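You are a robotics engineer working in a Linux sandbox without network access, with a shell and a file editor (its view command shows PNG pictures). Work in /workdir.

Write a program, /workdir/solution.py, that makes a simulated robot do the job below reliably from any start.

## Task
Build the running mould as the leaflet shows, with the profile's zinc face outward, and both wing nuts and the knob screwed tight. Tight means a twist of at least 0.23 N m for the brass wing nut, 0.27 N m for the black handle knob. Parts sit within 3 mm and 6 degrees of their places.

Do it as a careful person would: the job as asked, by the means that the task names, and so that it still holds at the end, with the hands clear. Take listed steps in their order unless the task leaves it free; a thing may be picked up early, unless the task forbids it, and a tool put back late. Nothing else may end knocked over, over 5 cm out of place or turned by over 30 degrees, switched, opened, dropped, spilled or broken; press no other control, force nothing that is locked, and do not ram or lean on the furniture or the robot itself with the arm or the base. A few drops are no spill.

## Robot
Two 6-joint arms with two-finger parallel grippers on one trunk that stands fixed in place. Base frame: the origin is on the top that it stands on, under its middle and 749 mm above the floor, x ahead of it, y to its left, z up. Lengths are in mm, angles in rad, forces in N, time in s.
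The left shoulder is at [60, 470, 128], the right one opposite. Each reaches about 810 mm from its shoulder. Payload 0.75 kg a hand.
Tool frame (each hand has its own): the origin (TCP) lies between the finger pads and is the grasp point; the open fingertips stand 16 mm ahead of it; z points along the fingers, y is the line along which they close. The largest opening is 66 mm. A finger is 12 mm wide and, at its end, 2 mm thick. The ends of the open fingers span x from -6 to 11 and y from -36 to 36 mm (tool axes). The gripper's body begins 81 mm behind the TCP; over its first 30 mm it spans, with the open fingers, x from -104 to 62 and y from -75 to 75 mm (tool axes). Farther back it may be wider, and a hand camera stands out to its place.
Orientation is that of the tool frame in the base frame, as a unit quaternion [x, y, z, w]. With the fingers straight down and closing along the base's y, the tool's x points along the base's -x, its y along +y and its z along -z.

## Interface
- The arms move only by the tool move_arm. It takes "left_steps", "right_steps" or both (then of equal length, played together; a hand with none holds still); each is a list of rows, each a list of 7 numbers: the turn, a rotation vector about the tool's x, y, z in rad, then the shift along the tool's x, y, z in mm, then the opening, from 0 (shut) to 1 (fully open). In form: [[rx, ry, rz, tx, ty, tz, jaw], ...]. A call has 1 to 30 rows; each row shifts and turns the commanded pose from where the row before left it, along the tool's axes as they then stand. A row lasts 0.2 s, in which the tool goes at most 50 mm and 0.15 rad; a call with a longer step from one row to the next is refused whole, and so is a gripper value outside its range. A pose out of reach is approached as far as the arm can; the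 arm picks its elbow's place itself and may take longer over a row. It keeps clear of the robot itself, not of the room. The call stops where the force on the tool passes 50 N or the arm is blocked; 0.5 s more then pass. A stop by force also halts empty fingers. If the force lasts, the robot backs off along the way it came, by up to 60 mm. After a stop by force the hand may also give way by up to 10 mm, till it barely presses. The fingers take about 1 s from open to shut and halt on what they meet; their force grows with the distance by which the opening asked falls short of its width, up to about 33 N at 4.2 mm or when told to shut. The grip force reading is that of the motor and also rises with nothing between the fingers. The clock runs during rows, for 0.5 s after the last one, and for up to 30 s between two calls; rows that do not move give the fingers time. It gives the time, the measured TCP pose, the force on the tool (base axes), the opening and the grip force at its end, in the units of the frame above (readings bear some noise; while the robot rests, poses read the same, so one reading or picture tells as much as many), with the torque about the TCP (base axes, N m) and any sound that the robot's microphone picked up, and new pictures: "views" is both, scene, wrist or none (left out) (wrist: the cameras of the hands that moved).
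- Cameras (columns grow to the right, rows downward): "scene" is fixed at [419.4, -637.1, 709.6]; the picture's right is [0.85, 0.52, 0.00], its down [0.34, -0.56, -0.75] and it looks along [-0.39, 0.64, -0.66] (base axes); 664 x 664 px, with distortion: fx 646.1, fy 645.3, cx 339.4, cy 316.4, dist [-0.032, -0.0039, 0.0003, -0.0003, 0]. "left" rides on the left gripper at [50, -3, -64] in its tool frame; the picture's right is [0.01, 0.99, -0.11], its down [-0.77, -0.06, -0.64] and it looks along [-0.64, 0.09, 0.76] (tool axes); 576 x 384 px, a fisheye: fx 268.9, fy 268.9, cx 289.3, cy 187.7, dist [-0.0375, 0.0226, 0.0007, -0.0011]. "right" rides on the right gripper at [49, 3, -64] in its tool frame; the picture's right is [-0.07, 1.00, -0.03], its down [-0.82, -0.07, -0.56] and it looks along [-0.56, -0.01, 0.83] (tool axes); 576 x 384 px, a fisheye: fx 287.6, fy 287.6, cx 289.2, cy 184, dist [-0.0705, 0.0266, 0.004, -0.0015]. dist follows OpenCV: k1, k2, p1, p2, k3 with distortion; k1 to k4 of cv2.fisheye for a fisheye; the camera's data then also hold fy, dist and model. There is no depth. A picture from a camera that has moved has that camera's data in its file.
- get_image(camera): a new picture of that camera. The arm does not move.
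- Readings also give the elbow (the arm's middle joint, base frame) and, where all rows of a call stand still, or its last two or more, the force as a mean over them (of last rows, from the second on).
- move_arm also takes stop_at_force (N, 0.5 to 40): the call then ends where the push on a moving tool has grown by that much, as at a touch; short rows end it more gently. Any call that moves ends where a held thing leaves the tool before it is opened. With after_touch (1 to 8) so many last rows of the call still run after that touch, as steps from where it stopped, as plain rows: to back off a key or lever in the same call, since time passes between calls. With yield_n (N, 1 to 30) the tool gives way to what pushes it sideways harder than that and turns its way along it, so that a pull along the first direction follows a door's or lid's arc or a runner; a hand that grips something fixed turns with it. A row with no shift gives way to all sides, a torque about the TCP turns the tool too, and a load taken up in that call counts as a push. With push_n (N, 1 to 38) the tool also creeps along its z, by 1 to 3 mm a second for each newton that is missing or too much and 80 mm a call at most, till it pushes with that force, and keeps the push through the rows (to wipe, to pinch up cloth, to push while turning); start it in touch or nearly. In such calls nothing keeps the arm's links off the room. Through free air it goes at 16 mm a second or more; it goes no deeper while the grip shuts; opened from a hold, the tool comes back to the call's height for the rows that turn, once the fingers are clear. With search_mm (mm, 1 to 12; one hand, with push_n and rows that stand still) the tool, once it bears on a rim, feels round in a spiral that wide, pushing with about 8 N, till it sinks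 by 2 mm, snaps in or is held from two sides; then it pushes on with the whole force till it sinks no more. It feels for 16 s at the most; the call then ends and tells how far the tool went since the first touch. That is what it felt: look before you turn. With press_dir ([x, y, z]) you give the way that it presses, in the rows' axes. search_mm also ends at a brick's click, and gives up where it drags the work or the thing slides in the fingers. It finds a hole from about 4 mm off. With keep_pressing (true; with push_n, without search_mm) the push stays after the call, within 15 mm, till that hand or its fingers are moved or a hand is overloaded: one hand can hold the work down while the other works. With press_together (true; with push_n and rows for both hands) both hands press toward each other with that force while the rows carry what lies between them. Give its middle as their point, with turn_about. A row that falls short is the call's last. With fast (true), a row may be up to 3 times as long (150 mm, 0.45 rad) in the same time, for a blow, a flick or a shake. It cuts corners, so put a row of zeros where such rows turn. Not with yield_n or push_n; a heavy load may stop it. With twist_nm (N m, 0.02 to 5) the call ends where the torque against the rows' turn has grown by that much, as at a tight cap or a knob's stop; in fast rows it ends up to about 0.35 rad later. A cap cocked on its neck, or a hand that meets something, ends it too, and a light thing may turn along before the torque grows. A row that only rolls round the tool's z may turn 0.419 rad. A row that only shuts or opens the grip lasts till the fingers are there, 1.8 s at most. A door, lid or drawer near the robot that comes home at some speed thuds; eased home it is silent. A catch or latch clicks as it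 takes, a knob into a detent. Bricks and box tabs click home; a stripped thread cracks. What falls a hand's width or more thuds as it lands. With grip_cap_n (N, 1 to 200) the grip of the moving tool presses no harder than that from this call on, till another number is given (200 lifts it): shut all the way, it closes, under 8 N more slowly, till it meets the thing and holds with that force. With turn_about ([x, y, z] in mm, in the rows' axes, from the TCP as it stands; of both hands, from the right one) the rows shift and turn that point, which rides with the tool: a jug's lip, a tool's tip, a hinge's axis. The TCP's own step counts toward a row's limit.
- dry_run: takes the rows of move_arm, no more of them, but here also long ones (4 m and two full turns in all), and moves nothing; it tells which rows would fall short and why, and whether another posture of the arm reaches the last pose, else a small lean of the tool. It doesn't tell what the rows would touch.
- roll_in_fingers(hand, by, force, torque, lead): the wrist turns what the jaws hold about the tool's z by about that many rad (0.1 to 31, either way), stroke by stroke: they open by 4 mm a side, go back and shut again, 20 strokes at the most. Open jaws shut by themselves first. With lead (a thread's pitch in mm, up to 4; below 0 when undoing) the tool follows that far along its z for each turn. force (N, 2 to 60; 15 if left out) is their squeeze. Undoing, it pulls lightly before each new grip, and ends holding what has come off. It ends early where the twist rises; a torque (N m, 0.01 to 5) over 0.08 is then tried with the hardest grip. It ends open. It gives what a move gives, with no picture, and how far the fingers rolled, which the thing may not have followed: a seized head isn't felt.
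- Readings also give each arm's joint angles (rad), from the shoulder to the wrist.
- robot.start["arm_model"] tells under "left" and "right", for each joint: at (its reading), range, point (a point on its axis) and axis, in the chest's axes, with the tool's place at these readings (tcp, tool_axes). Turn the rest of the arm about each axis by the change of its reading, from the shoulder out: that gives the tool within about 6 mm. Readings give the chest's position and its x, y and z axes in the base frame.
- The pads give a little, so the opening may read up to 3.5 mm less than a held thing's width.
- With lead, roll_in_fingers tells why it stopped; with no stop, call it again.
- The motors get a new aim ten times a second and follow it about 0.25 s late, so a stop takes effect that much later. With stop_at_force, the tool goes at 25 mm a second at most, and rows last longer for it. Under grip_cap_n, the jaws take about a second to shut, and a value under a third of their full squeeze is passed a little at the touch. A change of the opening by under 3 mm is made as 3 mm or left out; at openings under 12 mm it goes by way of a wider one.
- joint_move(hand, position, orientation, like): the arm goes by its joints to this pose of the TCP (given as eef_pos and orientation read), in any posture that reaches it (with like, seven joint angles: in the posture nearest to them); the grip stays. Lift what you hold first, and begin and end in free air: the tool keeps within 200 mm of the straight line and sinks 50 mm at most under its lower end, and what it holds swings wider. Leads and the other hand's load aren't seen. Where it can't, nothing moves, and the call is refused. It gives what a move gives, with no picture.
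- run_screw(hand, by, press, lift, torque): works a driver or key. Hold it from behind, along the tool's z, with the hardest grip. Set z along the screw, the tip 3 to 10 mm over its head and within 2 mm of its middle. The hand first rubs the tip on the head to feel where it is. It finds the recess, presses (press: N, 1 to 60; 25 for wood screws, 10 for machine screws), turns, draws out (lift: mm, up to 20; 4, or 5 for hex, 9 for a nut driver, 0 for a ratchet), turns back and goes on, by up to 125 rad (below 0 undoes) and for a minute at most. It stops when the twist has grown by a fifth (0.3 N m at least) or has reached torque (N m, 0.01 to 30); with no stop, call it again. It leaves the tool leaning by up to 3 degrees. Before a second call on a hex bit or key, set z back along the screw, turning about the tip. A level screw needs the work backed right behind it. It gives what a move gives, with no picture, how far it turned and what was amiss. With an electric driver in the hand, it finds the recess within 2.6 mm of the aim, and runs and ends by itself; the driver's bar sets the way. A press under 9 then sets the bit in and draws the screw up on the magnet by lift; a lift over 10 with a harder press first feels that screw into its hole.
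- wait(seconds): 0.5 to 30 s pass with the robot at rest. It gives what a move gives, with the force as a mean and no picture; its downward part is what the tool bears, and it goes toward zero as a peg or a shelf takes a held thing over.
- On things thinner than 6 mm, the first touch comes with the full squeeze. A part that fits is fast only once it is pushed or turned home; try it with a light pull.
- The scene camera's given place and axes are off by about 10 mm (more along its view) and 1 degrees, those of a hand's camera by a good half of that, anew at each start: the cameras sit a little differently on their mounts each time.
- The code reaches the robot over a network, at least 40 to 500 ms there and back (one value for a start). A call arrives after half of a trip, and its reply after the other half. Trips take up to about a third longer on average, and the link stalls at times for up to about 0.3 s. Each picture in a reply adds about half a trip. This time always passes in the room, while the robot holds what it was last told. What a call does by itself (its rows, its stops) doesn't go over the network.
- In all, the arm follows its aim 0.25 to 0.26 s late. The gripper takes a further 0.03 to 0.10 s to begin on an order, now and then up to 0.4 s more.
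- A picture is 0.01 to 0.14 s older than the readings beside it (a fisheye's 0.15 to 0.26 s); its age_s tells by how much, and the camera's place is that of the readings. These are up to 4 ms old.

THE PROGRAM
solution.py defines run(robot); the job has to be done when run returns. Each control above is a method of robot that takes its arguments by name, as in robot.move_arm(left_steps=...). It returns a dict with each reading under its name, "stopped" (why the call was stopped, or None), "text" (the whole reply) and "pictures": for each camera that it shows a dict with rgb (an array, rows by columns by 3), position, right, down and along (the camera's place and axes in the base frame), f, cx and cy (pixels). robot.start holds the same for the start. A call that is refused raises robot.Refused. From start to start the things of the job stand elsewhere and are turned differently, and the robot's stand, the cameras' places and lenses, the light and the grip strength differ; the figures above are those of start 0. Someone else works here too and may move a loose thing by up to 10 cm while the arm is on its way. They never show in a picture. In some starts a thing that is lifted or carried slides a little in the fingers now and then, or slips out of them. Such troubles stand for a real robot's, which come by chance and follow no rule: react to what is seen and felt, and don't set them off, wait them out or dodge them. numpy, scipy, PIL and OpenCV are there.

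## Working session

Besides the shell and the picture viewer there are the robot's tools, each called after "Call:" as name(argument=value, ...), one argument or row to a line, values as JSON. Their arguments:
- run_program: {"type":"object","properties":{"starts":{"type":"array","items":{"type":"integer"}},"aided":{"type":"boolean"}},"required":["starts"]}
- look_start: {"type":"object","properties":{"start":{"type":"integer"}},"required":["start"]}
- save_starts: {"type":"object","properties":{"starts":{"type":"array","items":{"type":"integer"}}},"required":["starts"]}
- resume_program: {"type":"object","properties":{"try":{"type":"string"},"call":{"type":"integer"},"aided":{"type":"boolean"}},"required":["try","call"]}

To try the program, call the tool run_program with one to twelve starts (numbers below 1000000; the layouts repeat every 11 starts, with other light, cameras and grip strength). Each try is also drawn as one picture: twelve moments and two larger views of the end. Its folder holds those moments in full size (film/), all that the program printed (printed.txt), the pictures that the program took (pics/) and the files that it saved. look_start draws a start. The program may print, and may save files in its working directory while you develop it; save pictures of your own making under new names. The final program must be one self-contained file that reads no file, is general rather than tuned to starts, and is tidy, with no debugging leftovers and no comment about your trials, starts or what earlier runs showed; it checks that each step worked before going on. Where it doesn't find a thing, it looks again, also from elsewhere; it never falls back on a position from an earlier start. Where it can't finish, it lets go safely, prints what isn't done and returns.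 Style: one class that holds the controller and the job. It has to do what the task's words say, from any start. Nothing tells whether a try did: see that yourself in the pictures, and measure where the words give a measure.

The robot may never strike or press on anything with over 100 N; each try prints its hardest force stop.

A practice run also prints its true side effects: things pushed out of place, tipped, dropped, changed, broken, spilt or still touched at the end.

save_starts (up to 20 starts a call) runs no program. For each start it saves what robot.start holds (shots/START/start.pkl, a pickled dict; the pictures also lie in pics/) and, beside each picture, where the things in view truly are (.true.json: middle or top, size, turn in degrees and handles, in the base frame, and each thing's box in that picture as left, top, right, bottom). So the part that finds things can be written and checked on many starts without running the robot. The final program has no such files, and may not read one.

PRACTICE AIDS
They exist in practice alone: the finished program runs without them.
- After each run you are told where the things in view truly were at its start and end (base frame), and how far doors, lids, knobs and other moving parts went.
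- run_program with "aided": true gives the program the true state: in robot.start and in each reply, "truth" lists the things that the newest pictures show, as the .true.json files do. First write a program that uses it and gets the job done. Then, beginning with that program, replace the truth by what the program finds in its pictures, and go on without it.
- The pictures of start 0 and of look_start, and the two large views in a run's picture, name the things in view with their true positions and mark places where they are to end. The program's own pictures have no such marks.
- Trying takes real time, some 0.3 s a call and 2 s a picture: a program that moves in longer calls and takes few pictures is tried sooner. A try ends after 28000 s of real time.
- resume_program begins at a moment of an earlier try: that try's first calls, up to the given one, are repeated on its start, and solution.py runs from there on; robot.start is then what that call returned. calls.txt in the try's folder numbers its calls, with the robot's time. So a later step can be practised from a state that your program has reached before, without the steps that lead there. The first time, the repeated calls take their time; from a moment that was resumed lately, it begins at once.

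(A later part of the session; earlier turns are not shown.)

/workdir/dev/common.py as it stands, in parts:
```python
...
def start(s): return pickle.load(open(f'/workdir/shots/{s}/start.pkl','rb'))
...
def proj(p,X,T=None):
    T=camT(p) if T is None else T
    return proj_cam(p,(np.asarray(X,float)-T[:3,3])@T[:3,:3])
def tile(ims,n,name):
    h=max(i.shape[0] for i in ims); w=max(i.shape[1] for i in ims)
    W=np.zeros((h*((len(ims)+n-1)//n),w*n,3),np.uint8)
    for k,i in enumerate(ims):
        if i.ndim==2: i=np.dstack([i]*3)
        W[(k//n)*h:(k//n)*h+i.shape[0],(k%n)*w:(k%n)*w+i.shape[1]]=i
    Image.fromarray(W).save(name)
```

View /workdir/dev/a.png

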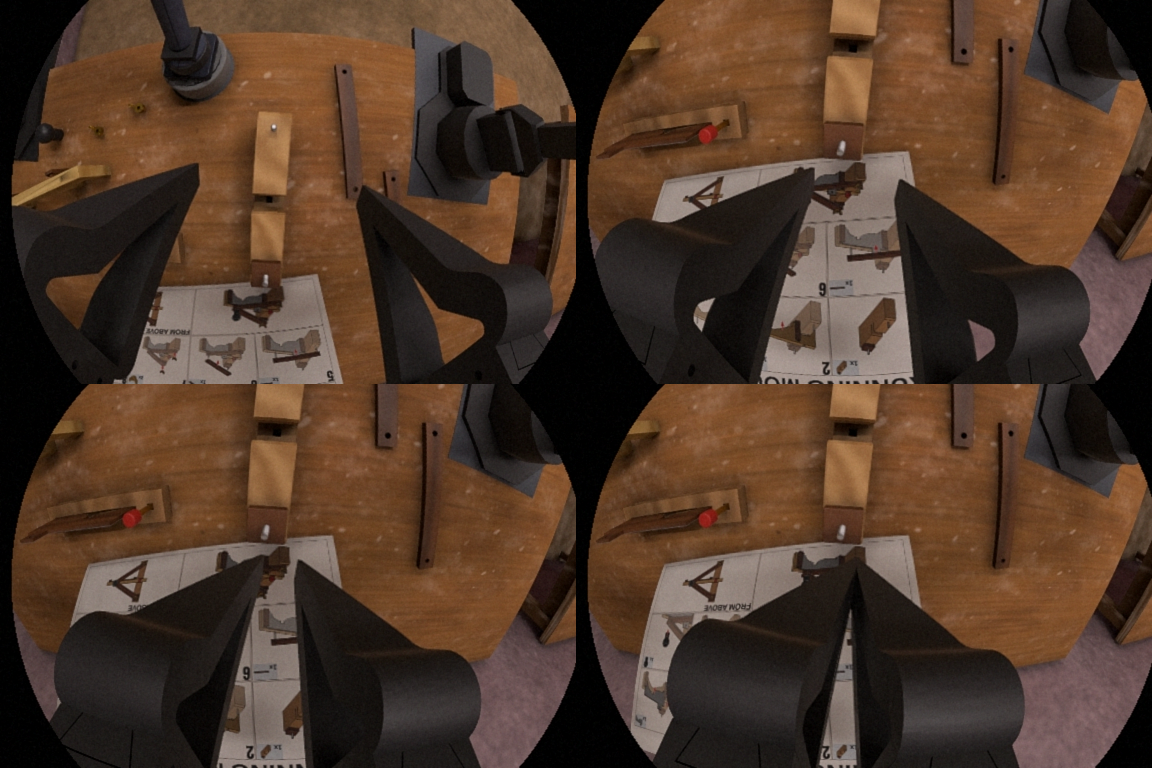

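```bash
cd /workdir; cat > dev/rob.py <<'EOF'
import numpy as np, pickle
from scipy.spatial.transform import Rotation as Rot
np.set_printoptions(precision=2, suppress=True, linewidth=200)
def rz(a): c,s=np.cos(a),np.sin(a); return np.array([[c,-s,0],[s,c,0],[0,0,1.]])
def ry(a): c,s=np.cos(a),np.sin(a); return np.array([[c,0,s],[0,1.,0],[-s,0,c]])
def rx(a): c,s=np.cos(a),np.sin(a); return np.array([[1.,0,0],[0,c,-s],[0,s,c]])
def mk(R=np.eye(3),p=(0,0,0)):
    T=np.eye(4);T[:3,:3]=R;T[:3,3]=p;return T
inv=np.linalg.inv
SH={'left':np.array([60,470,128.]),'right':np.array([60,-470,128.])}
SG={'left':np.array([-1,1,1,-1,1,-1.]),'right':np.ones(6)}
LO=np.array([-3.054,-1.815,.035,-3.054,-1.83,-3.054]);HI=np.array([3.054,1.2217,3.107,3.054,2.199,3.054])
def chain(h,q):
    R=rz(q[0])@ry(q[1]);E=SH[h]+R@[59.55,0,300];R=R@ry(q[2]);W=E+R[:,2]*300
    R=R@rz(q[3])@ry(q[4])@rz(q[5]);return E,W,mk(R,W+R[:,2]*199.75)
def fk(h,q): return chain(h,q)[2]
def ik(h,T):
    W=T[:3,3]-199.75*T[:3,2]-SH[h];a=np.arctan2(W[1],W[0]);r=np.hypot(W[0],W[1]);L=np.hypot(59.55,300);D=np.hypot(r,W[2]);o=np.arctan2(59.55,300)
    k=(D*D-L*L-9e4)/(600*L)
    if abs(k)>1: return None
    k=np.arccos(k);b=np.arctan2(r,W[2])-np.arctan2(300*np.sin(k),L+300*np.cos(k))-o;c=k+o
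    M=(rz(a)@ry(b+c)).T@T[:3,:3]
    return np.array([a,b,c,np.arctan2(M[1,2],M[0,2]),np.arccos(np.clip(M[2,2],-1,1)),np.arctan2(M[2,1],-M[2,0])])
def pose(r,h): return mk(Rot.from_quat(r[h+'_orientation']).as_matrix(),r[h+'_eef_pos'])
def joints(r,h): return np.delete(r[h+'_joint angles'],2)*SG[h]
def camT(p):
    u,_,v=np.linalg.svd(np.array([p['right'],p['down'],p['along']]).T);return mk(u@v,p['position'])
def balls(h,q,g=66):
    E,W,T=chain(h,q);B=[[52,0,-68,20],[0,0,-110,40],[-55,0,-125,25],[-88,0,-110,34],[0,0,-160,40],[0,0,-200,48]]
    for s in (1,-1): B+=[[2,s*(g/2+2),10,8],[2,s*(g/2+6),-10,12],[0,s*(g/2+14),-35,19],[0,s*(g/2+22),-62,25],[0,s*50,-105,30]]
    B=np.array(B,float);B[:,:3]=B[:,:3]@T[:3,:3].T+T[:3,3]
    t=np.linspace(0,1,7)[:-1,None]
    return np.vstack([B,np.c_[E+t*(W-E),np.full(6,45)],np.c_[E+t[:4]*(SH[h]-E),np.full(4,40)]])
def clear(h,q,things,g=66):
    B=balls(h,q,g);d=(B[:,2]-B[:,3]).min()
    for t in things:
        P=np.abs((B[:,:3]-t['centre'])@rz(np.radians(t['yaw'])))-np.array(t['size'])/2
        dd=np.linalg.norm(np.maximum(P,0),axis=1)
        if t['name']=='leaflet':
            L=(B[:,:3]-t['centre'])@rz(np.radians(t['yaw']));dd=np.maximum(dd,-L[:,1]*.82+L[:,2]*.57)
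        d=min(d,(dd-B[:,3]).min())
    u=np.array([-.28,0,.96]);s=np.clip(B[:,:3]@u,0,900)
    d=min(d,(np.linalg.norm(B[:,:3]-s[:,None]*u,axis=1)-B[:,3]-np.where(s<130,60,45)).min())
    for S in SH.values():
        P=np.abs(B[:16,:3]-[S[0]-30,S[1],70])-[140,100,80];d=min(d,(np.linalg.norm(np.maximum(P,0),axis=1)-B[:16,3]).min())
    d=min(d,(np.linalg.norm(B[:16,None,:3]-B[None,-4:,:3],axis=2)-B[:16,3:]-40).min())
    return d
class Rob:
    def __init__(s,robot):
        s.robot=robot;s.r=robot.start;s.cmd={};s.jaw={'left':1,'right':1};s.log=[];s.views=[]
        s.X={h:inv(pose(s.r,h))@camT(s.r['pictures'][h]) for h in SH}
    def park(s,h):
        q=np.array([0,-.3,1.7,0,1.74,0]);T=fk(h,q)
        s.r=s.robot.joint_move(hand=h,position=T[:3,3].tolist(),orientation=Rot.from_matrix(T[:3,:3]).as_quat().tolist(),like=np.insert(q*SG[h],2,0).tolist());s.cmd[h]=T
    def rows(s,h,Ts,**k):
        for i in range(0,len(Ts),30):
            rows=[]
            for T in Ts[i:i+30]:
                D=inv(s.cmd[h])@T;rows.append([*Rot.from_matrix(D[:3,:3]).as_rotvec(),*D[:3,3],s.jaw[h]]);s.cmd[h]=T
            s.r=s.robot.move_arm(**{h+'_steps':np.array(rows).tolist()},**k)
            if s.r['stopped']: print('STOP',s.r['stopped'])
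        s.log.append((h,ik(h,s.cmd[h]),{k:v for k,v in s.r.items() if k not in('pictures','text')}))
    def goq(s,h,q,speed=1,**k):
        q0=ik(h,s.cmd[h]);n=1
        while True:
            Ts=[fk(h,q0+(q-q0)*t) for t in np.linspace(0,1,n+1)]
            D=[inv(a)@b for a,b in zip(Ts,Ts[1:])]
            if max(max(np.linalg.norm(d[:3,3])/35,Rot.from_matrix(d[:3,:3]).magnitude()/.14) for d in D)<speed: break
            n+=1
        s.rows(h,Ts[1:]+[Ts[-1]]*2,**k)
    def snap(s,h,tag=''):
        r=s.robot.get_image(camera=h);s.views.append(dict(h=h,tag=tag,pic=r['pictures'][h],truth=r.get('truth'),r={k:v for k,v in s.r.items() if k not in('pictures','text')},qc=ik(h,s.cmd[h]) if h in SH else None))
        return r
    def aim(s,h,target,eye,roll,lift=.3):
        z=np.array(target,float)-eye;z/=np.linalg.norm(z);x=np.cross(z,[0,0,1.])if abs(z[2])<.999 else np.array([1.,0,0]);x/=np.linalg.norm(x)
        R=np.c_[x,np.cross(z,x),z]@rz(roll)@rx(-lift);q=ik(h,mk(R,eye)@inv(s.X[h]))
        if q is None or (q<LO+.08).any() or (q>HI-.08).any() or q[4]<.35 or abs(q[3])>1.9 or q[2]<.4: return None
        return q
    def safe(s,h,q,things):
        q0=ik(h,s.cmd[h]);ok=lambda a,b:all(clear(h,a+(b-a)*t,things)>8 for t in np.linspace(0.04,1,25))
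        if ok(q0,q): s.goq(h,q);return True
        rng=np.random.default_rng(0)
        for i in range(150):
            m=(q0+q)/2+rng.normal(size=6)*.25*(1+i/75)+[0,-.3,-.1,0,0,0]
            if (m>LO+.1).all() and (m<HI-.1).all() and m[2]>.4 and m[4]>.35 and np.allclose(ik(h,fk(h,m)),m) and ok(q0,m) and ok(m,q): s.goq(h,m);s.goq(h,q);return True
        return False
    def save(s): pickle.dump(dict(log=s.log,views=s.views,start=s.robot.start),open('data.pkl','wb'))
EOF
cat > solution.py <<'EOF'
import sys; sys.path.insert(0,'/workdir/dev')
from rob import *
def run(robot):
    R=Rob(robot); rng=np.random.default_rng(1)
    try:
        R.park('left');R.park('right')
        things={(t['name'],tuple(t['centre'])):t for t in robot.start['truth']+R.snap('scene')['truth']}.values()
        for h in SH:
            sg=1 if h=='left' else -1
            n=0
            while n<18:
                p=[rng.uniform(60,330),sg*rng.uniform(-40,300),rng.uniform(160,330)]
                T=mk(Rot.from_rotvec(rng.normal(size=3)*.12*(n%2)).as_matrix()@rz(rng.uniform(-3.14,3.14))@ry(np.pi+.25*(n%2)),p);q=ik(h,T)
                if q is None or (q<LO+.08).any() or (q>HI-.08).any() or q[2]<.4 or clear(h,q,things)<20: continue
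                if not R.safe(h,q,things): continue
                R.snap(h,'rand');n+=1
                for k in range(3):
                    q=q+rng.normal(size=6)*.015;R.goq(h,q)
                    if n%6==0: R.snap(h,'small')
            for t in things:
                if t['centre'][1]*sg<0 or t['name'].endswith('block'): continue
                big=max(t['size'])>150
                dirs=[(0,30),(90,30),(180,30),(270,30),(45,55),(225,55),(0,89)] if big else [(0,40),(90,40),(45,80)]
                if 'brace' in t['name']: dirs=[(0,89),(30,50)]
                if t['name']=='leaflet': dirs=[(270,40)]*4
                for k,(az,el) in enumerate(dirs):
                    best=None;c=np.array(t['centre'])
                    if t['name']=='leaflet': c=c+rz(np.radians(t['yaw']))@[100*(k%2*2-1),30*(k//2*2-1),45*(k//2*2-1)]
                    for i in range(500):
                        da,de=rng.normal(size=2)*12;a=np.radians(t['yaw']+az+da);e=np.radians(min(el+de,89));d=rng.uniform(150,230) if big else rng.uniform(110,190)
                        q=R.aim(h,c,c+d*np.array([np.cos(a)*np.cos(e),np.sin(a)*np.cos(e),np.sin(e)]),rng.uniform(-3.14,3.14),.33)
                        if q is None: continue
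                        C=fk(h,q)@R.X[h];ax=rz(np.radians(t['yaw']))[:,int(np.argmax(t['size'][:2]))]
                        cost=abs(da)+abs(de)+d/3+big*60*abs(C[:3,1]@ax)
                        if (best is None or cost<best[0]) and clear(h,q,things)>18: best=(cost,q)
                    if best and R.safe(h,best[1],things): R.snap(h,f"{t['name']} {az} {el}")
                    else: print('no view',t['name'],az,el)
            R.safe(h,np.array([0,-.3,1.7,0,1.74,0]),things)
    finally: R.save()
EOF
```

```text
(no output)
```

Call:
run_program(
  starts=[10,2],
  aided=true,
)

```text
start 10: the program ran to its end; ended at 600 s after 310 calls; force stops 0; side effects: none; picture: runs/004_start10/film.png
truly, at the start (base frame, mm): slotted beech slipper middle [190.0, 134.0, 59.0], turned -88.0 degrees; notched pine stock middle [210.0, -280.0, 60.0], turned -71.0 degrees; zinc profile plate middle [299.0, -130.0, 56.0], turned 96.0 degrees; red-headed locking pin middle [287.0, -21.0, 41.0], turned -84.0 degrees; dark wooden brace middle [75.0, 245.0, 6.0], turned 11.0 degrees; dark wooden brace middle [234.0, 351.0, 6.0], turned 15.0 degrees; brass wing nut middle [106.0, -183.0, 9.0], turned -116.0 degrees; brass wing nut middle [67.0, -98.0, 9.0], turned -103.0 degrees; black handle knob middle [113.0, -295.0, 27.0], turned -41.0 degrees; slotted wooden block middle [298.0, -115.0, 12.0], turned -84.0 degrees; leaflet middle [445.0, 41.0, 129.0], turned -78.0 degrees
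truly, at the end (base frame, mm): slotted beech slipper middle [190.0, 134.0, 59.0], turned -88.0 degrees; notched pine stock middle [210.0, -280.0, 60.0], turned -71.0 degrees; zinc profile plate middle [299.0, -130.0, 56.0], turned 96.0 degrees; red-headed locking pin middle [287.0, -21.0, 41.0], turned -84.0 degrees; dark wooden brace middle [75.0, 245.0, 6.0], turned 11.0 degrees; dark wooden brace middle [234.0, 351.0, 6.0], turned 15.0 degrees; brass wing nut middle [106.0, -183.0, 9.0], turned -116.0 degrees; brass wing nut middle [67.0, -98.0, 9.0], turned -103.0 degrees; black handle knob middle [113.0, -295.0, 27.0], turned -41.0 degrees; slotted wooden block middle [298.0, -115.0, 12.0], turned -84.0 degrees
no view black handle knob 0 40

start 2: the program ran to its end; ended at 542 s after 309 calls; force stops 0; side effects: none; picture: runs/004_start2/film.png
truly, at the start (base frame, mm): slotted beech slipper middle [142.0, 180.0, 58.0], turned -88.0 degrees; notched pine stock middle [241.0, -266.0, 58.0], turned -127.0 degrees; zinc profile plate middle [138.0, -150.0, 55.0], turned 86.0 degrees; red-headed locking pin middle [146.0, -40.0, 39.0], turned -16.0 degrees; dark wooden brace middle [167.0, 275.0, 3.0], turned -5.0 degrees; dark wooden brace middle [198.0, 329.0, 3.0], turned -11.0 degrees; brass wing nut middle [53.0, -82.0, 7.0], turned -100.0 degrees; brass wing nut middle [-18.0, -173.0, 7.0], turned -55.0 degrees; black handle knob middle [9.0, -292.0, 25.0], turned -83.0 degrees; leaflet middle [482.0, -18.0, 125.0], turned -98.0 degrees; slotted wooden block middle [139.0, -135.0, 10.0], turned -94.0 degrees
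truly, at the end (base frame, mm): slotted beech slipper middle [142.0, 180.0, 58.0], turned -88.0 degrees; notched pine stock middle [241.0, -266.0, 58.0], turned -127.0 degrees; zinc profile plate middle [138.0, -150.0, 55.0], turned 86.0 degrees; red-headed locking pin middle [146.0, -40.0, 39.0], turned -16.0 degrees; dark wooden brace middle [167.0, 275.0, 3.0], turned -5.0 degrees; dark wooden brace middle [198.0, 329.0, 3.0], turned -11.0 degrees; brass wing nut middle [53.0, -82.0, 7.0], turned -100.0 degrees; brass wing nut middle [-18.0, -173.0, 7.0], turned -55.0 degrees; black handle knob middle [9.0, -292.0, 25.0], turned -83.0 degrees
```

```bash
cd /workdir; ls runs; du -sh runs/*; df -h . | tail -1
```

```text
002_start1
003_start10
004_start10
004_start2
1.2M	runs/002_start1
6.4M	runs/003_start10
96M	runs/004_start10
93M	runs/004_start2
/dev/vda        252G  1.6G   80G   2% /
```

```bash
cd /workdir/dev; python3 -c "
from common import *
D=pickle.load(open('../runs/004_start10/data.pkl','rb'))
V=D['views']
print([(i,v['h'][0],v['tag'][-14:]) for i,v in enumerate(V) if v['tag'] not in ('rand','small')])
g=lambda k:[v['pic']['rgb'] for v in V if k in v['tag']]
br=lambda a:(255*(a/255.)**.7).astype(np.uint8)
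tile([br(cv2.resize(a[:250,40:536],None,fx=1.5,fy=1.5,interpolation=cv2.INTER_CUBIC)) for a in g('stock')],2,'a.png')
tile([br(cv2.resize(a[:250,40:536],None,fx=1.5,fy=1.5,interpolation=cv2.INTER_CUBIC)) for a in g('plate')],2,'b.png')
tile([br(cv2.resize(a[:250,40:536],None,fx=1.5,fy=1.5,interpolation=cv2.INTER_CUBIC)) for a in g('slipper')],2,'c.png')
"
```

```text
[(0, 's', ''), (28, 'l', 'h slipper 0 30'), (29, 'l', ' slipper 90 30'), (30, 'l', 'slipper 180 30'), (31, 'l', 'slipper 270 30'), (32, 'l', ' slipper 45 55'), (33, 'l', 'slipper 225 55'), (34, 'l', 'h slipper 0 89'), (35, 'l', 'den brace 0 89'), (36, 'l', 'en brace 30 50'), (37, 'l', 'den brace 0 89'), (38, 'l', 'en brace 30 50'), (39, 'l', 'leaflet 270 40'), (40, 'l', 'leaflet 270 40'), (41, 'l', 'leaflet 270 40'), (42, 'l', 'leaflet 270 40'), (70, 'r', 'ine stock 0 30'), (71, 'r', 'ne stock 90 30'), (72, 'r', 'e stock 180 30'), (73, 'r', 'e stock 270 30'), (74, 'r', 'ne stock 45 55'), (75, 'r', 'e stock 225 55'), (76, 'r', 'ine stock 0 89'), (77, 'r', 'ile plate 0 30'), (78, 'r', 'le plate 90 30'), (79, 'r', 'e plate 180 30'), (80, 'r', 'e plate 270 30'), (81, 'r', 'le plate 45 55'), (82, 'r', 'e plate 225 55'), (83, 'r', 'ile plate 0 89'), (84, 'r', 'cking pin 0 40'), (85, 'r', 'king pin 90 40'), (86, 'r', 'king pin 45 80'), (87, 'r', ' wing nut 0 40'), (88, 'r', 'wing nut 90 40'), (89, 'r', 'wing nut 45 80'), (90, 'r', ' wing nut 0 40'), (91, 'r', 'wing nut 90 40'), (92, 'r', 'wing nut 45 80'), (93, 'r', 'dle knob 90 40'), (94, 'r', 'dle knob 45 80')]
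```

View /workdir/dev/a.png

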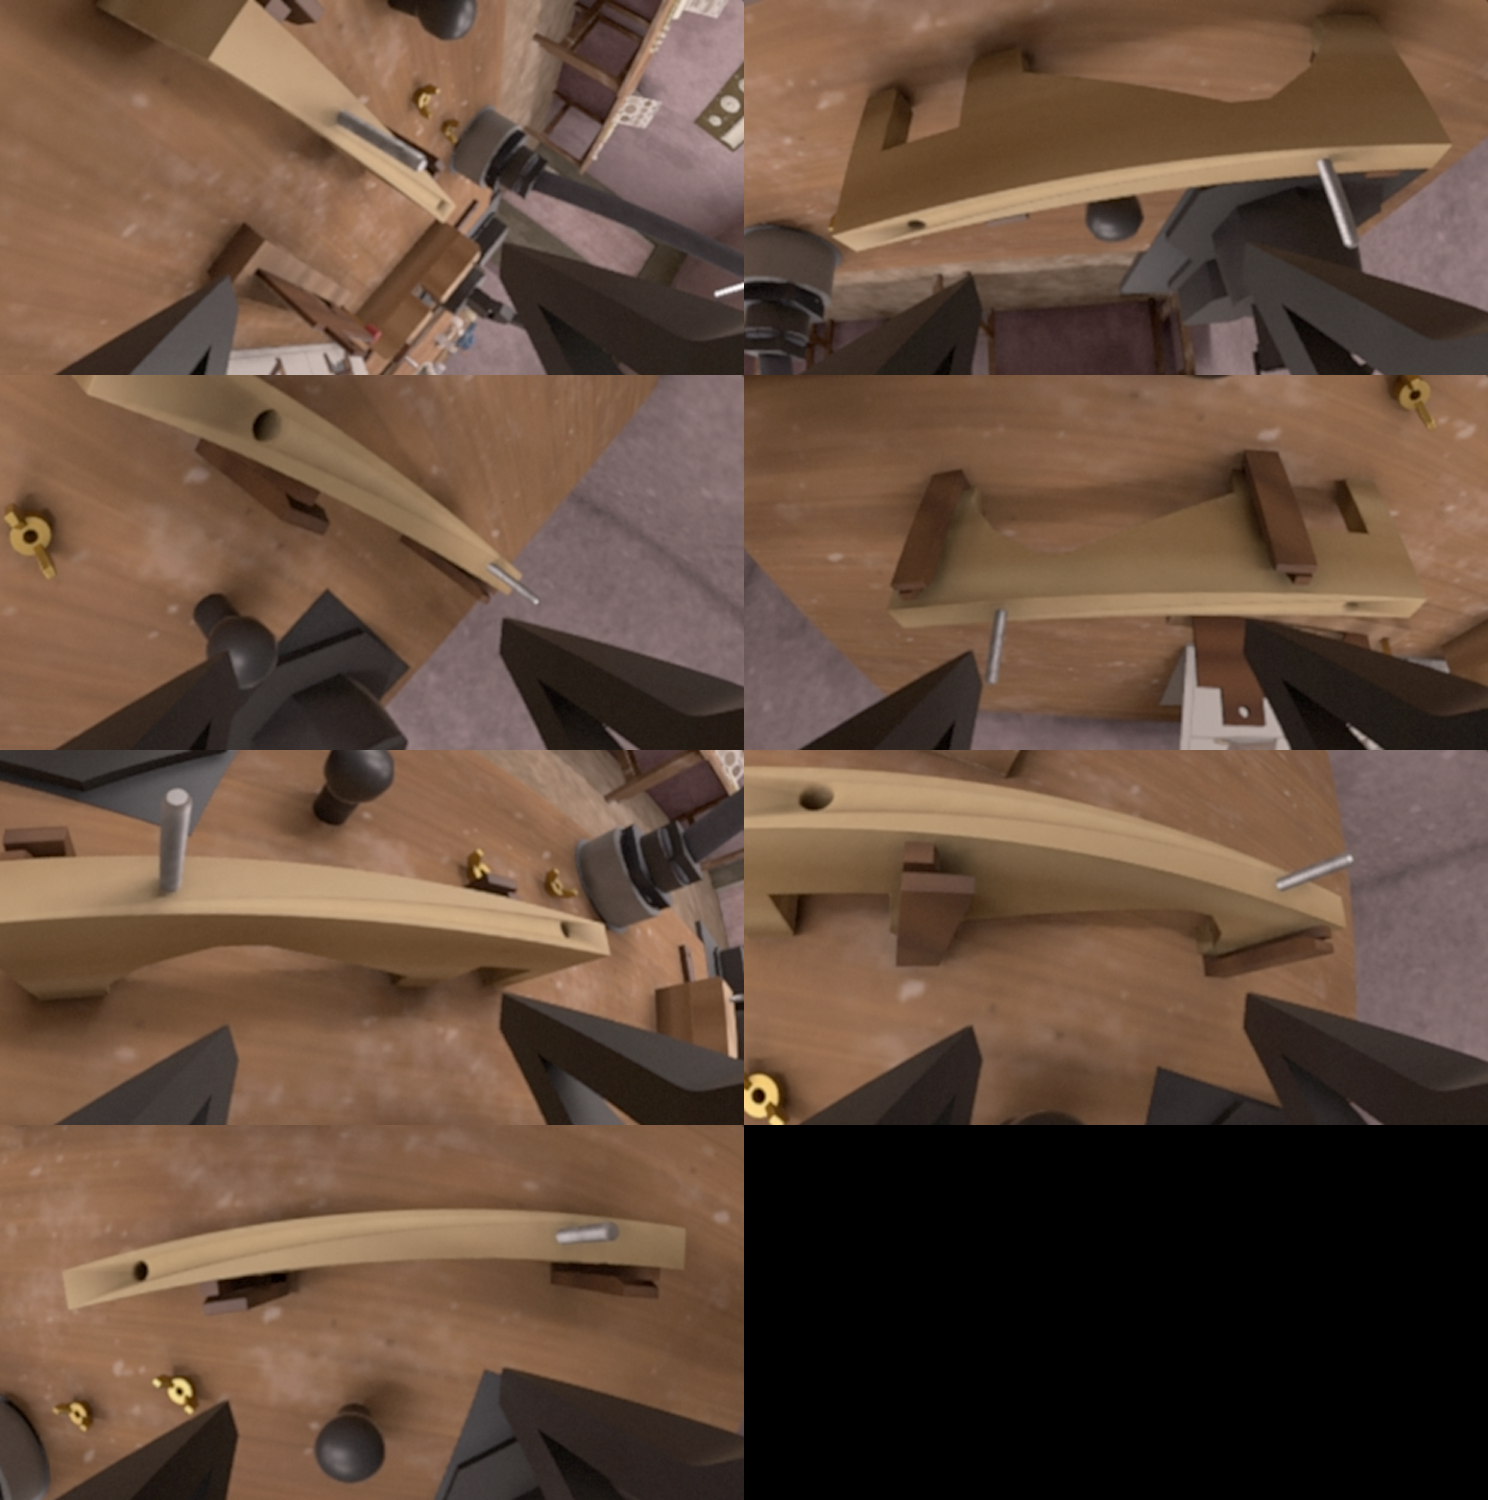

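View /workdir/dev/b.png

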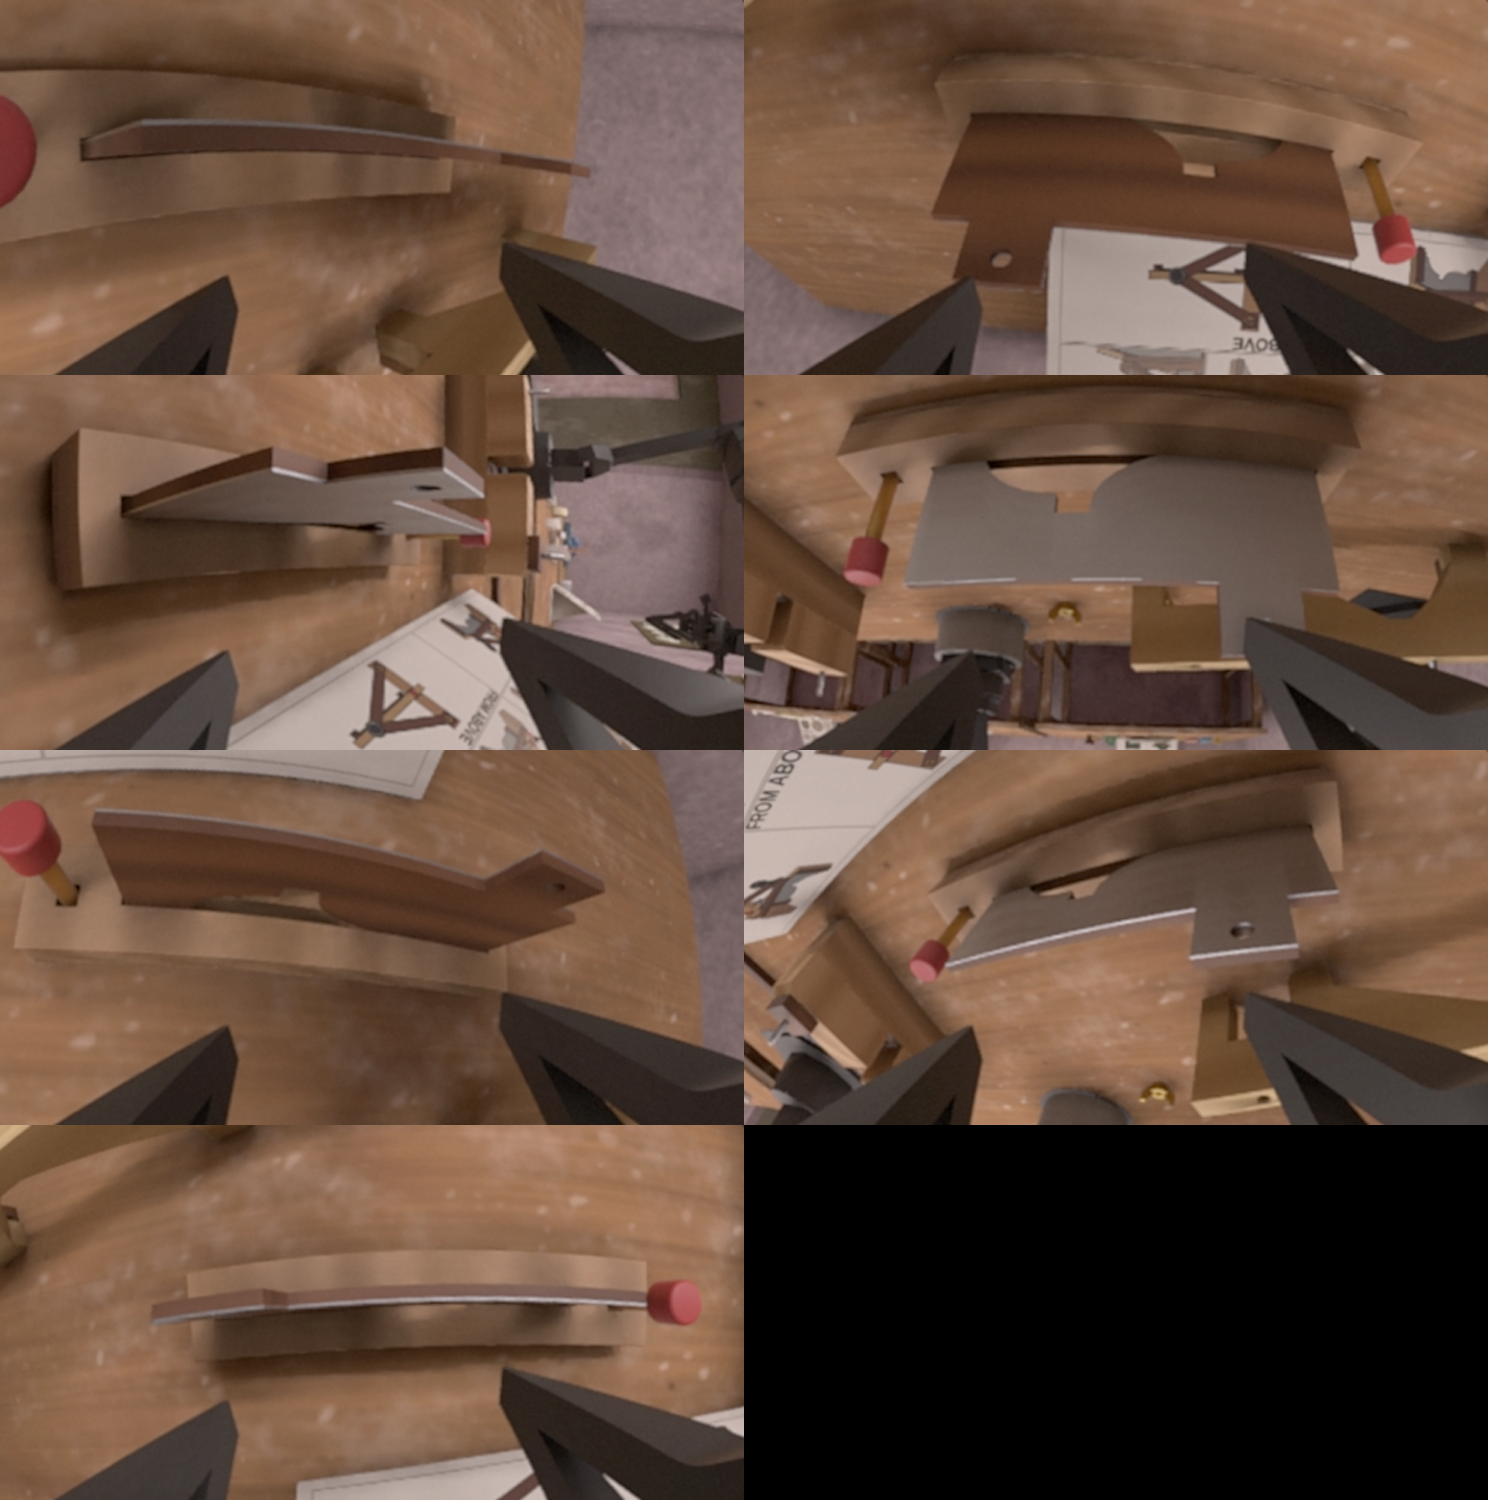

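View /workdir/dev/c.png

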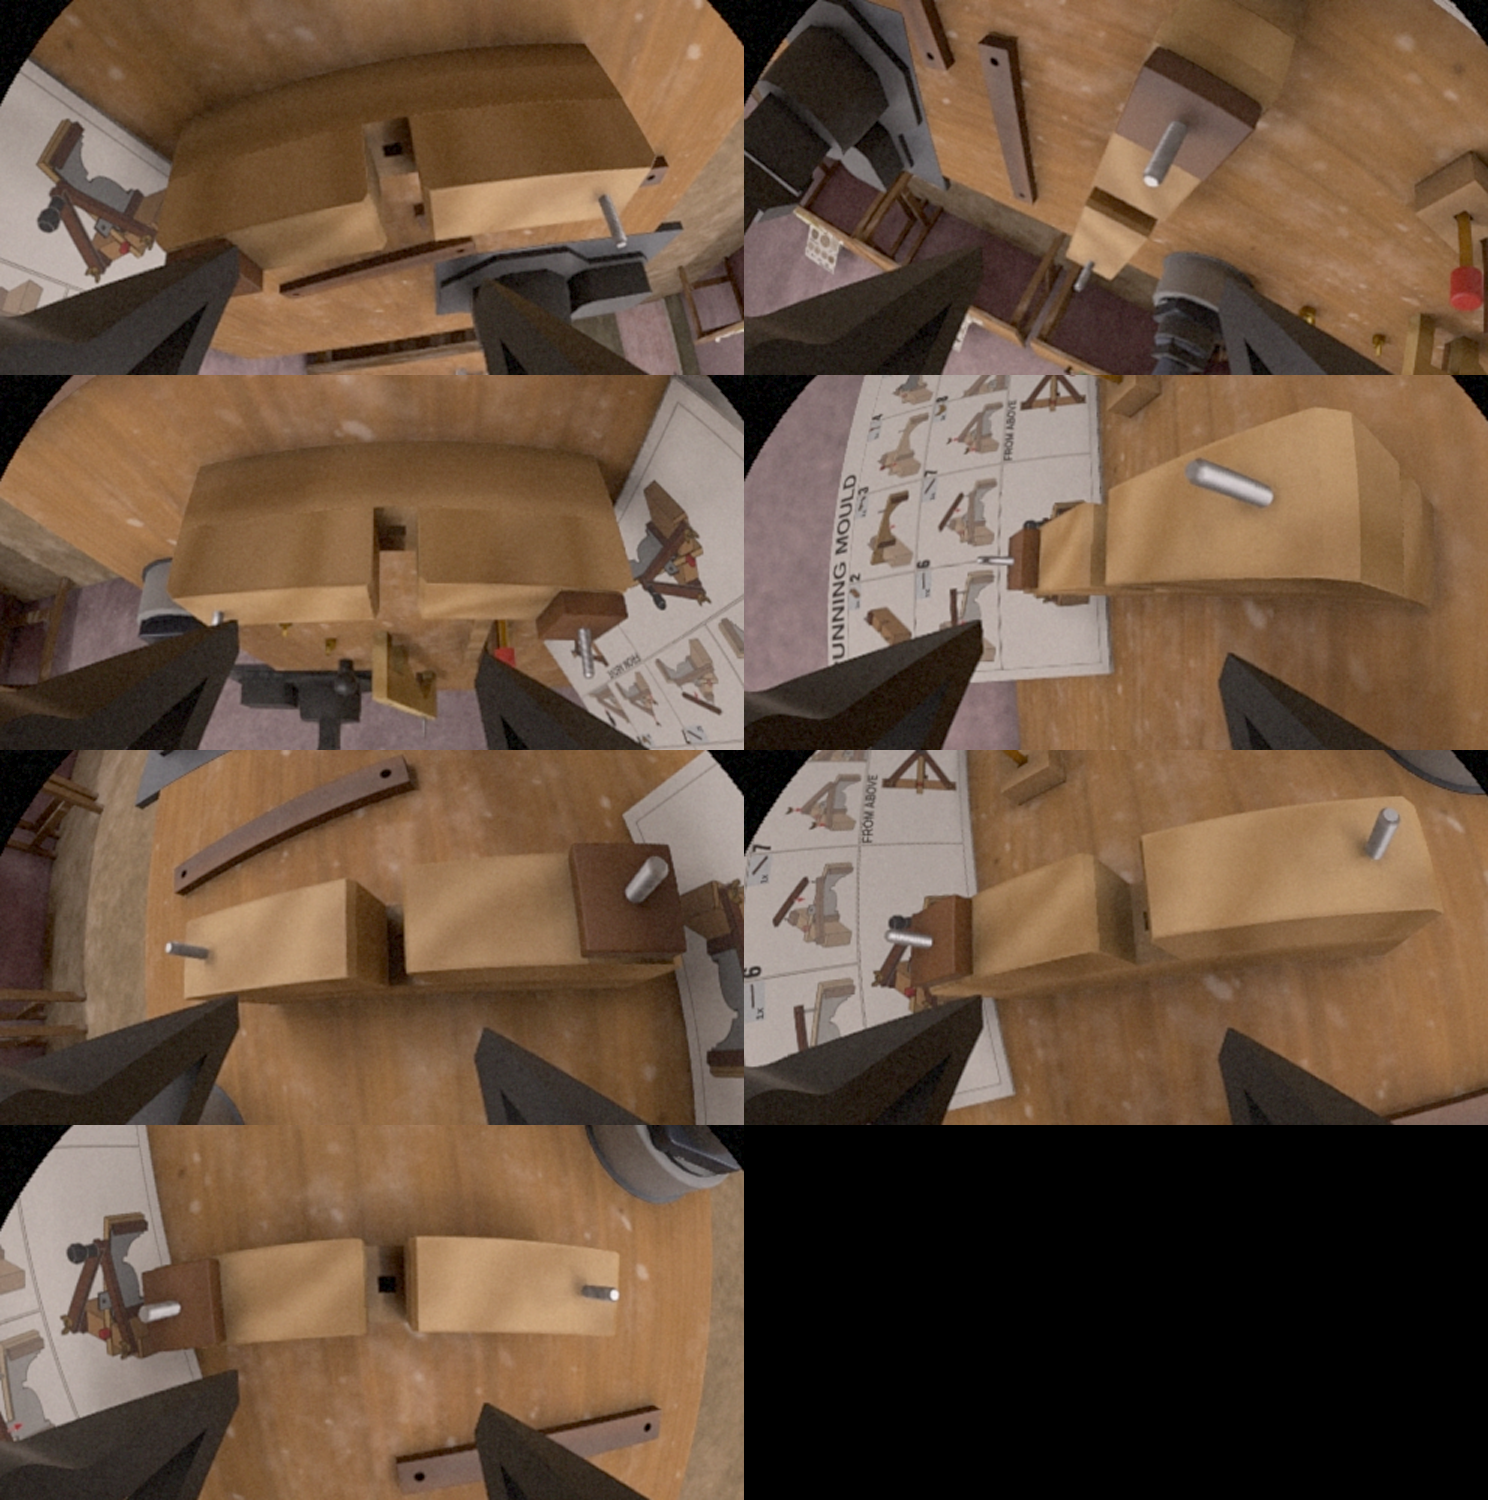

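```bash
cd /workdir/dev
cat > ba.py <<'EOF'
from common import *
from rob import *
import sys,time
from scipy.optimize import least_squares
import scipy.sparse as sp
def rays(p,uv):
    x=(uv[...,0]-p['cx'])/p['f'];y=(uv[...,1]-p['cy'])/p['fy'];r=np.hypot(x,y)+1e-9;d=p['dist'];th=r.copy()
    if p['model']!='fisheye':
        u=cv2.undistortPoints(uv.reshape(-1,1,2).astype(float),np.array([[p['f'],0,p['cx']],[0,p['fy'],p['cy']],[0,0,1]]),np.array(d)).reshape(-1,2);u=np.c_[u,np.ones(len(u))];return u/np.linalg.norm(u,axis=1)[:,None]
    for i in range(8): t2=th*th;th=r/(1+t2*(d[0]+t2*(d[1]+t2*(d[2]+t2*d[3]))))
    return np.stack([np.sin(th)*x/r,np.sin(th)*y/r,np.cos(th)],-1)
def hit(T,d,z):
    d=d@T[:3,:3].T;return T[:3,3]+d*((z-T[2,3])/d[:,2])[:,None]
if __name__=='__main__':
  run=sys.argv[1]
  D=pickle.load(open(f'../runs/{run}/data.pkl','rb'));V=D['views']
  things={(t['name'],tuple(t['centre'])):t for t in D['start']['truth']+V[0]['truth']}.values()
  z0=min(t['foot_top_z'][0] for t in things)
  gx,gy=np.meshgrid(np.arange(-400,620,1.),np.arange(-600,600,1.));G=np.dstack([gx,gy,np.full_like(gx,z0)])
  sift=cv2.SIFT_create(1500,contrastThreshold=.02);F=[]
  for v in V:
    p=v['pic'];T=camT(p);uv=proj(p,G,T).astype(np.float32);g=np.log(p['rgb'].astype(np.float32).mean(2)+8)
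    g=cv2.GaussianBlur(g,(0,0),.7);o=cv2.remap(g,uv,None,cv2.INTER_LINEAR);o=np.clip(128+500*(o-cv2.GaussianBlur(o,(0,0),12)),0,255).astype(np.uint8)
    b=cv2.GaussianBlur(p['rgb'],(0,0),1.5).astype(float);m=cv2.erode(((b[...,0]-b[...,2])>.2*b[...,0]+3).astype(np.uint8),np.ones((9,9)),borderValue=0)
    d=G-T[:3,3];dist=np.linalg.norm(d,axis=2)
    m=cv2.remap(m,uv,None,cv2.INTER_NEAREST)&(T[2,3]/dist>.4)&((d@T[:3,2])/dist>.4)
    k,de=sift.detectAndCompute(o,m.astype(np.uint8));P=np.array([x.pt for x in k]).reshape(-1,2)+[-400,-600];sz=np.array([x.size for x in k])
    P3=np.c_[P,np.full(len(P),z0)];ok=sz<14
    for t in things:
        for s in np.linspace(0,.9,40):
            ok&=~(np.abs((P3+s*(T[:3,3]-P3)-t['centre'])@rz(np.radians(t['yaw'])))<np.array(t['size'])/2+12).all(1)
    r=(P3-T[:3,3])@T[:3,:3];r/=np.linalg.norm(r,axis=1)[:,None]
    F.append((P[ok],de[ok] if len(P) else None,r[ok]))
  print([len(f[0]) for f in F])
  M=[];bf=cv2.BFMatcher()
  for i in range(len(V)):
    for j in range(i):
        if min(len(F[i][0]),len(F[j][0]))<10: continue
        m=np.array([(a.queryIdx,a.trainIdx) for a,b in bf.knnMatch(F[i][1],F[j][1],2) if a.distance<.8*b.distance]).reshape(-1,2).astype(int)
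        m=m[np.linalg.norm(F[i][0][m[:,0]]-F[j][0][m[:,1]],axis=1)<80]
        if len(m)<10: continue
        H,inl=cv2.findHomography(F[i][0][m[:,0]],F[j][0][m[:,1]],cv2.RANSAC,1.5)
        if H is None or inl.sum()<10: continue
        m=m[inl[:,0]>0];m=m[np.random.permutation(len(m))[:40]];M.append((i,j,F[i][2][m[:,0]],F[j][2][m[:,1]]))
  cnt=np.zeros(len(V),int)
  for i,j,a,b in M: cnt[i]+=len(a);cnt[j]+=len(a)
  print(len(M),cnt)
  T0=[camT(v['pic']) for v in V];T=[t.copy() for t in T0]
  def jac(T,r):
    d=r@T[:3,:3].T;s=(z0-T[2,3])/d[:,2];a=d*s[:,None];A=np.zeros((len(r),2,3));A[:,0,0]=A[:,1,1]=1;A[:,:,2]=-d[:,:2]/d[:,2:]
    return T[:2,3]+a[:,:2],np.concatenate([A,np.cross(a[:,None,:],A)],2),s/260/np.abs(d[:,2])**.5
  for it in range(15):
    n=len(V);H=np.zeros((6*n,6*n));g=np.zeros(6*n);E=[]
    for i,j,a,b in M:
        p,Ji,si=jac(T[i],a);q,Jj,sj=jac(T[j],b)
        si=jac(T0[i],a)[2];sj=jac(T0[j],b)[2]*(.4 if j==0 else 1)
        s=np.hypot(si,sj)*.3;e=(p-q)/s[:,None];w=1/np.sqrt(1+(e**2).sum(1)/(4 if it>3 else 1e4));J=(np.concatenate([Ji,-Jj],2)*(w/s)[:,None,None]).reshape(-1,12);E.append(e);e=(e*w[:,None]).ravel()
        ix=np.r_[6*i:6*i+6,6*j:6*j+6];H[np.ix_(ix,ix)]+=J.T@J;g[ix]+=J.T@e
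    W=np.tile([1/10**2]*3+[1/.06**2]*3,n);e=np.concatenate([np.r_[a[:3,3]-b[:3,3],Rot.from_matrix(a[:3,:3]@b[:3,:3].T).as_rotvec()] for a,b in zip(T,T0)])
    c=np.concatenate([np.r_[b[:3,3]-[200,0,z0],0,0,0] for b in T0]);c/=np.linalg.norm(c)
    x=-np.linalg.solve(H+np.diag(W)+1e3*np.outer(c,c),g+W*e+1e3*c*(c@e)).reshape(-1,6)
    for k in range(n): T[k][:3,3]+=x[k,:3];T[k][:3,:3]=Rot.from_rotvec(x[k,3:]).as_matrix()@T[k][:3,:3]
  print('px',np.median(np.abs(np.vstack(E)))*.3*1.48)
  sd=[np.sqrt(np.diag(inv(H[6*k:6*k+6,6*k:6*k+6]+np.diag(W[:6])))) for k in range(n)]
  pickle.dump((T,sd),open(f'ba_{run}.pkl','wb'))
  for k in list(range(0,16))+list(range(43,55)): print(k,V[k]['h'][0],V[k]['tag'][:5],T[k][:3,3]-T0[k][:3,3],np.degrees(Rot.from_matrix(T[k][:3,:3]@T0[k][:3,:3].T).as_rotvec()),sd[k][:3],joints(V[k]['r'],V[k]['h']) if k else '')
EOF
time python3 ba.py 004_start10; python3 ba.py 004_start2 | grep px
```

```text
[562, 197, 269, 177, 203, 260, 286, 301, 244, 292, 196, 187, 120, 121, 147, 414, 391, 406, 398, 237, 330, 227, 297, 226, 301, 361, 345, 342, 116, 0, 151, 349, 211, 169, 201, 308, 236, 255, 218, 12, 23, 0, 30, 592, 695, 496, 487, 762, 512, 452, 496, 487, 439, 565, 669, 472, 444, 463, 474, 514, 501, 722, 626, 486, 357, 476, 554, 572, 550, 609, 227, 97, 223, 240, 304, 265, 328, 227, 183, 45, 0, 367, 191, 357, 297, 0, 330, 135, 451, 747, 288, 134, 639, 142, 508]
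1147 [ 708  186  609  868  412  170  705  482  492  675   85  885  304  286   33  864  735  788  705  144  123  644   79  460  204  265  257  205    0    0    0   34  540   86   33    0   21   38    0
    0    0    0    0 1472 1607 1495 1698 1522 1299 1240 1192 1132 1324 1357 1480 1543 1507  636  627  686  636 1040 1624 1354 1418 1469 1476 1427 1422 1430  212  390    0  631  162    0  441   35
  216    0    0   97  196  262 1007    0  470  108  274  306  798    0   21    0  144]
px 0.15993124855828575
0 s  [  2.18 -20.5   -7.01] [-0.27  0.02 -0.53] [0.31 0.18 0.31] 
1 l rand [-2.36 -7.95 -3.02] [-0.12  0.5  -0.73] [0.37 0.16 0.15] [-1.34  0.04  1.7  -0.    1.43 -2.91]
2 l rand [-10.09 -14.38  -5.92] [ 0.11  0.26 -0.91] [0.35 0.15 0.11] [-0.82 -0.19  1.72 -0.12  1.73 -0.9 ]
3 l rand [-6.56 -6.57 -5.61] [ 0.27  0.3  -0.84] [0.34 0.12 0.11] [-1.4   0.34  1.   -0.    1.83 -1.28]
4 l rand [-12.89  -2.32  -4.34] [ 0.28 -0.1  -0.68] [0.34 0.27 0.2 ] [-1.28  0.58  0.77  0.26  1.91  1.14]
5 l rand [-1.1  -4.2  -4.23] [-0.25  0.39 -0.7 ] [0.5  0.55 0.33] [-1.47  0.1   1.46 -0.    1.6   2.67]
6 l rand [-6.99 -9.08 -3.42] [ 0.33  0.14 -0.81] [0.16 0.1  0.1 ] [-1.48  0.12  1.56 -0.06  1.71 -0.25]
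7 l small [-7.49 -9.14 -3.28] [ 0.27  0.05 -0.84] [0.19 0.13 0.12] [-1.48  0.12  1.57 -0.07  1.72 -0.26]
8 l small [-7.15 -9.1  -3.16] [ 0.31  0.17 -0.84] [0.2  0.12 0.12] [-1.49  0.12  1.57 -0.05  1.71 -0.26]
9 l small [-6.67 -8.48 -3.1 ] [ 0.23  0.12 -0.87] [0.16 0.1  0.11] [-1.52  0.12  1.57 -0.05  1.69 -0.26]
10 l rand [-3.52 -8.9  -3.92] [ 0.01  0.58 -0.83] [0.47 0.37 0.37] [-1.28  0.02  1.79 -0.    1.35 -2.82]
11 l rand [-6.16 -7.39 -7.47] [-0.31  0.24 -1.02] [0.26 0.15 0.07] [-0.95  0.09  1.33 -0.49  1.64 -1.91]
12 l rand [-10.41  -8.48  -3.28] [ 0.19  0.3  -0.85] [0.39 0.14 0.14] [-1.13  0.36  1.26 -0.    1.55 -1.37]
13 l rand [-9.66  0.98 -5.38] [ 0.02  0.06 -0.77] [0.29 0.19 0.13] [-1.36  0.75  0.45  0.32  1.96  1.78]
14 l rand [ -9.79 -11.07  -3.98] [ 0.07  0.47 -0.47] [1.54 1.62 1.3 ] [-0.87  0.13  1.6   0.    1.44 -1.7 ]
15 l rand [-3.48 -3.32 -5.21] [-0.02 -0.   -0.76] [0.27 0.11 0.06] [-1.65  0.15  1.34  0.23  1.79  1.84]
43 r rand [ -4.19  -4.45 -11.58] [ 0.67  1.94 -0.02] [0.22 0.13 0.08] [ 0.95 -0.25  1.51  0.    1.89  0.81]
44 r rand [-7.89 -7.87 -7.2 ] [ 0.39  2.19 -0.5 ] [0.12 0.11 0.05] [ 1.02 -0.17  1.78  0.32  1.62  1.85]
45 r rand [ 2.52 -8.83 -6.1 ] [-0.3   2.12 -0.84] [0.11 0.15 0.09] [1.39 0.28 1.35 0.   1.53 0.73]
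46 r rand [  1.22 -11.98  -8.86] [-0.29  2.03 -0.31] [0.16 0.1  0.05] [1.38 0.19 1.24 0.17 1.6  1.29]
47 r rand [-16.5    1.53 -12.17] [ 0.66  2.39 -0.6 ] [0.16 0.13 0.07] [ 0.94 -0.12  1.63 -0.    1.65 -2.68]
48 r rand [ -7.9    1.62 -12.  ] [ 0.83  2.35 -0.88] [0.13 0.13 0.08] [ 0.93  0.32  1.25 -0.17  1.8  -1.04]
49 r small [ -8.51   1.29 -11.89] [ 0.86  2.32 -0.92] [0.1  0.11 0.08] [ 0.93  0.35  1.25 -0.17  1.79 -1.04]
50 r small [ -8.25   1.55 -11.79] [ 0.87  2.34 -0.94] [0.1  0.11 0.08] [ 0.92  0.35  1.25 -0.16  1.8  -1.04]
51 r small [ -8.1    1.71 -11.86] [ 0.84  2.37 -0.86] [0.13 0.14 0.09] [ 0.92  0.35  1.22 -0.17  1.79 -1.04]
52 r rand [ -4.81  -1.32 -11.85] [0.62 2.19 0.23] [0.25 0.24 0.2 ] [ 1.    0.55  0.59 -0.    2.01 -0.78]
53 r rand [ -5.1  -13.74  -8.93] [-0.71  2.13 -0.4 ] [0.22 0.16 0.1 ] [1.46 0.23 1.28 0.16 1.47 2.58]
54 r rand [ -7.39 -12.73  -9.77] [-0.67  2.12 -0.38] [0.17 0.15 0.08] [1.41 0.18 1.24 0.   1.76 2.57]
px 0.16226255533729486
real	0m45.386s
user	0m52.231s
sys	0m3.542s
```

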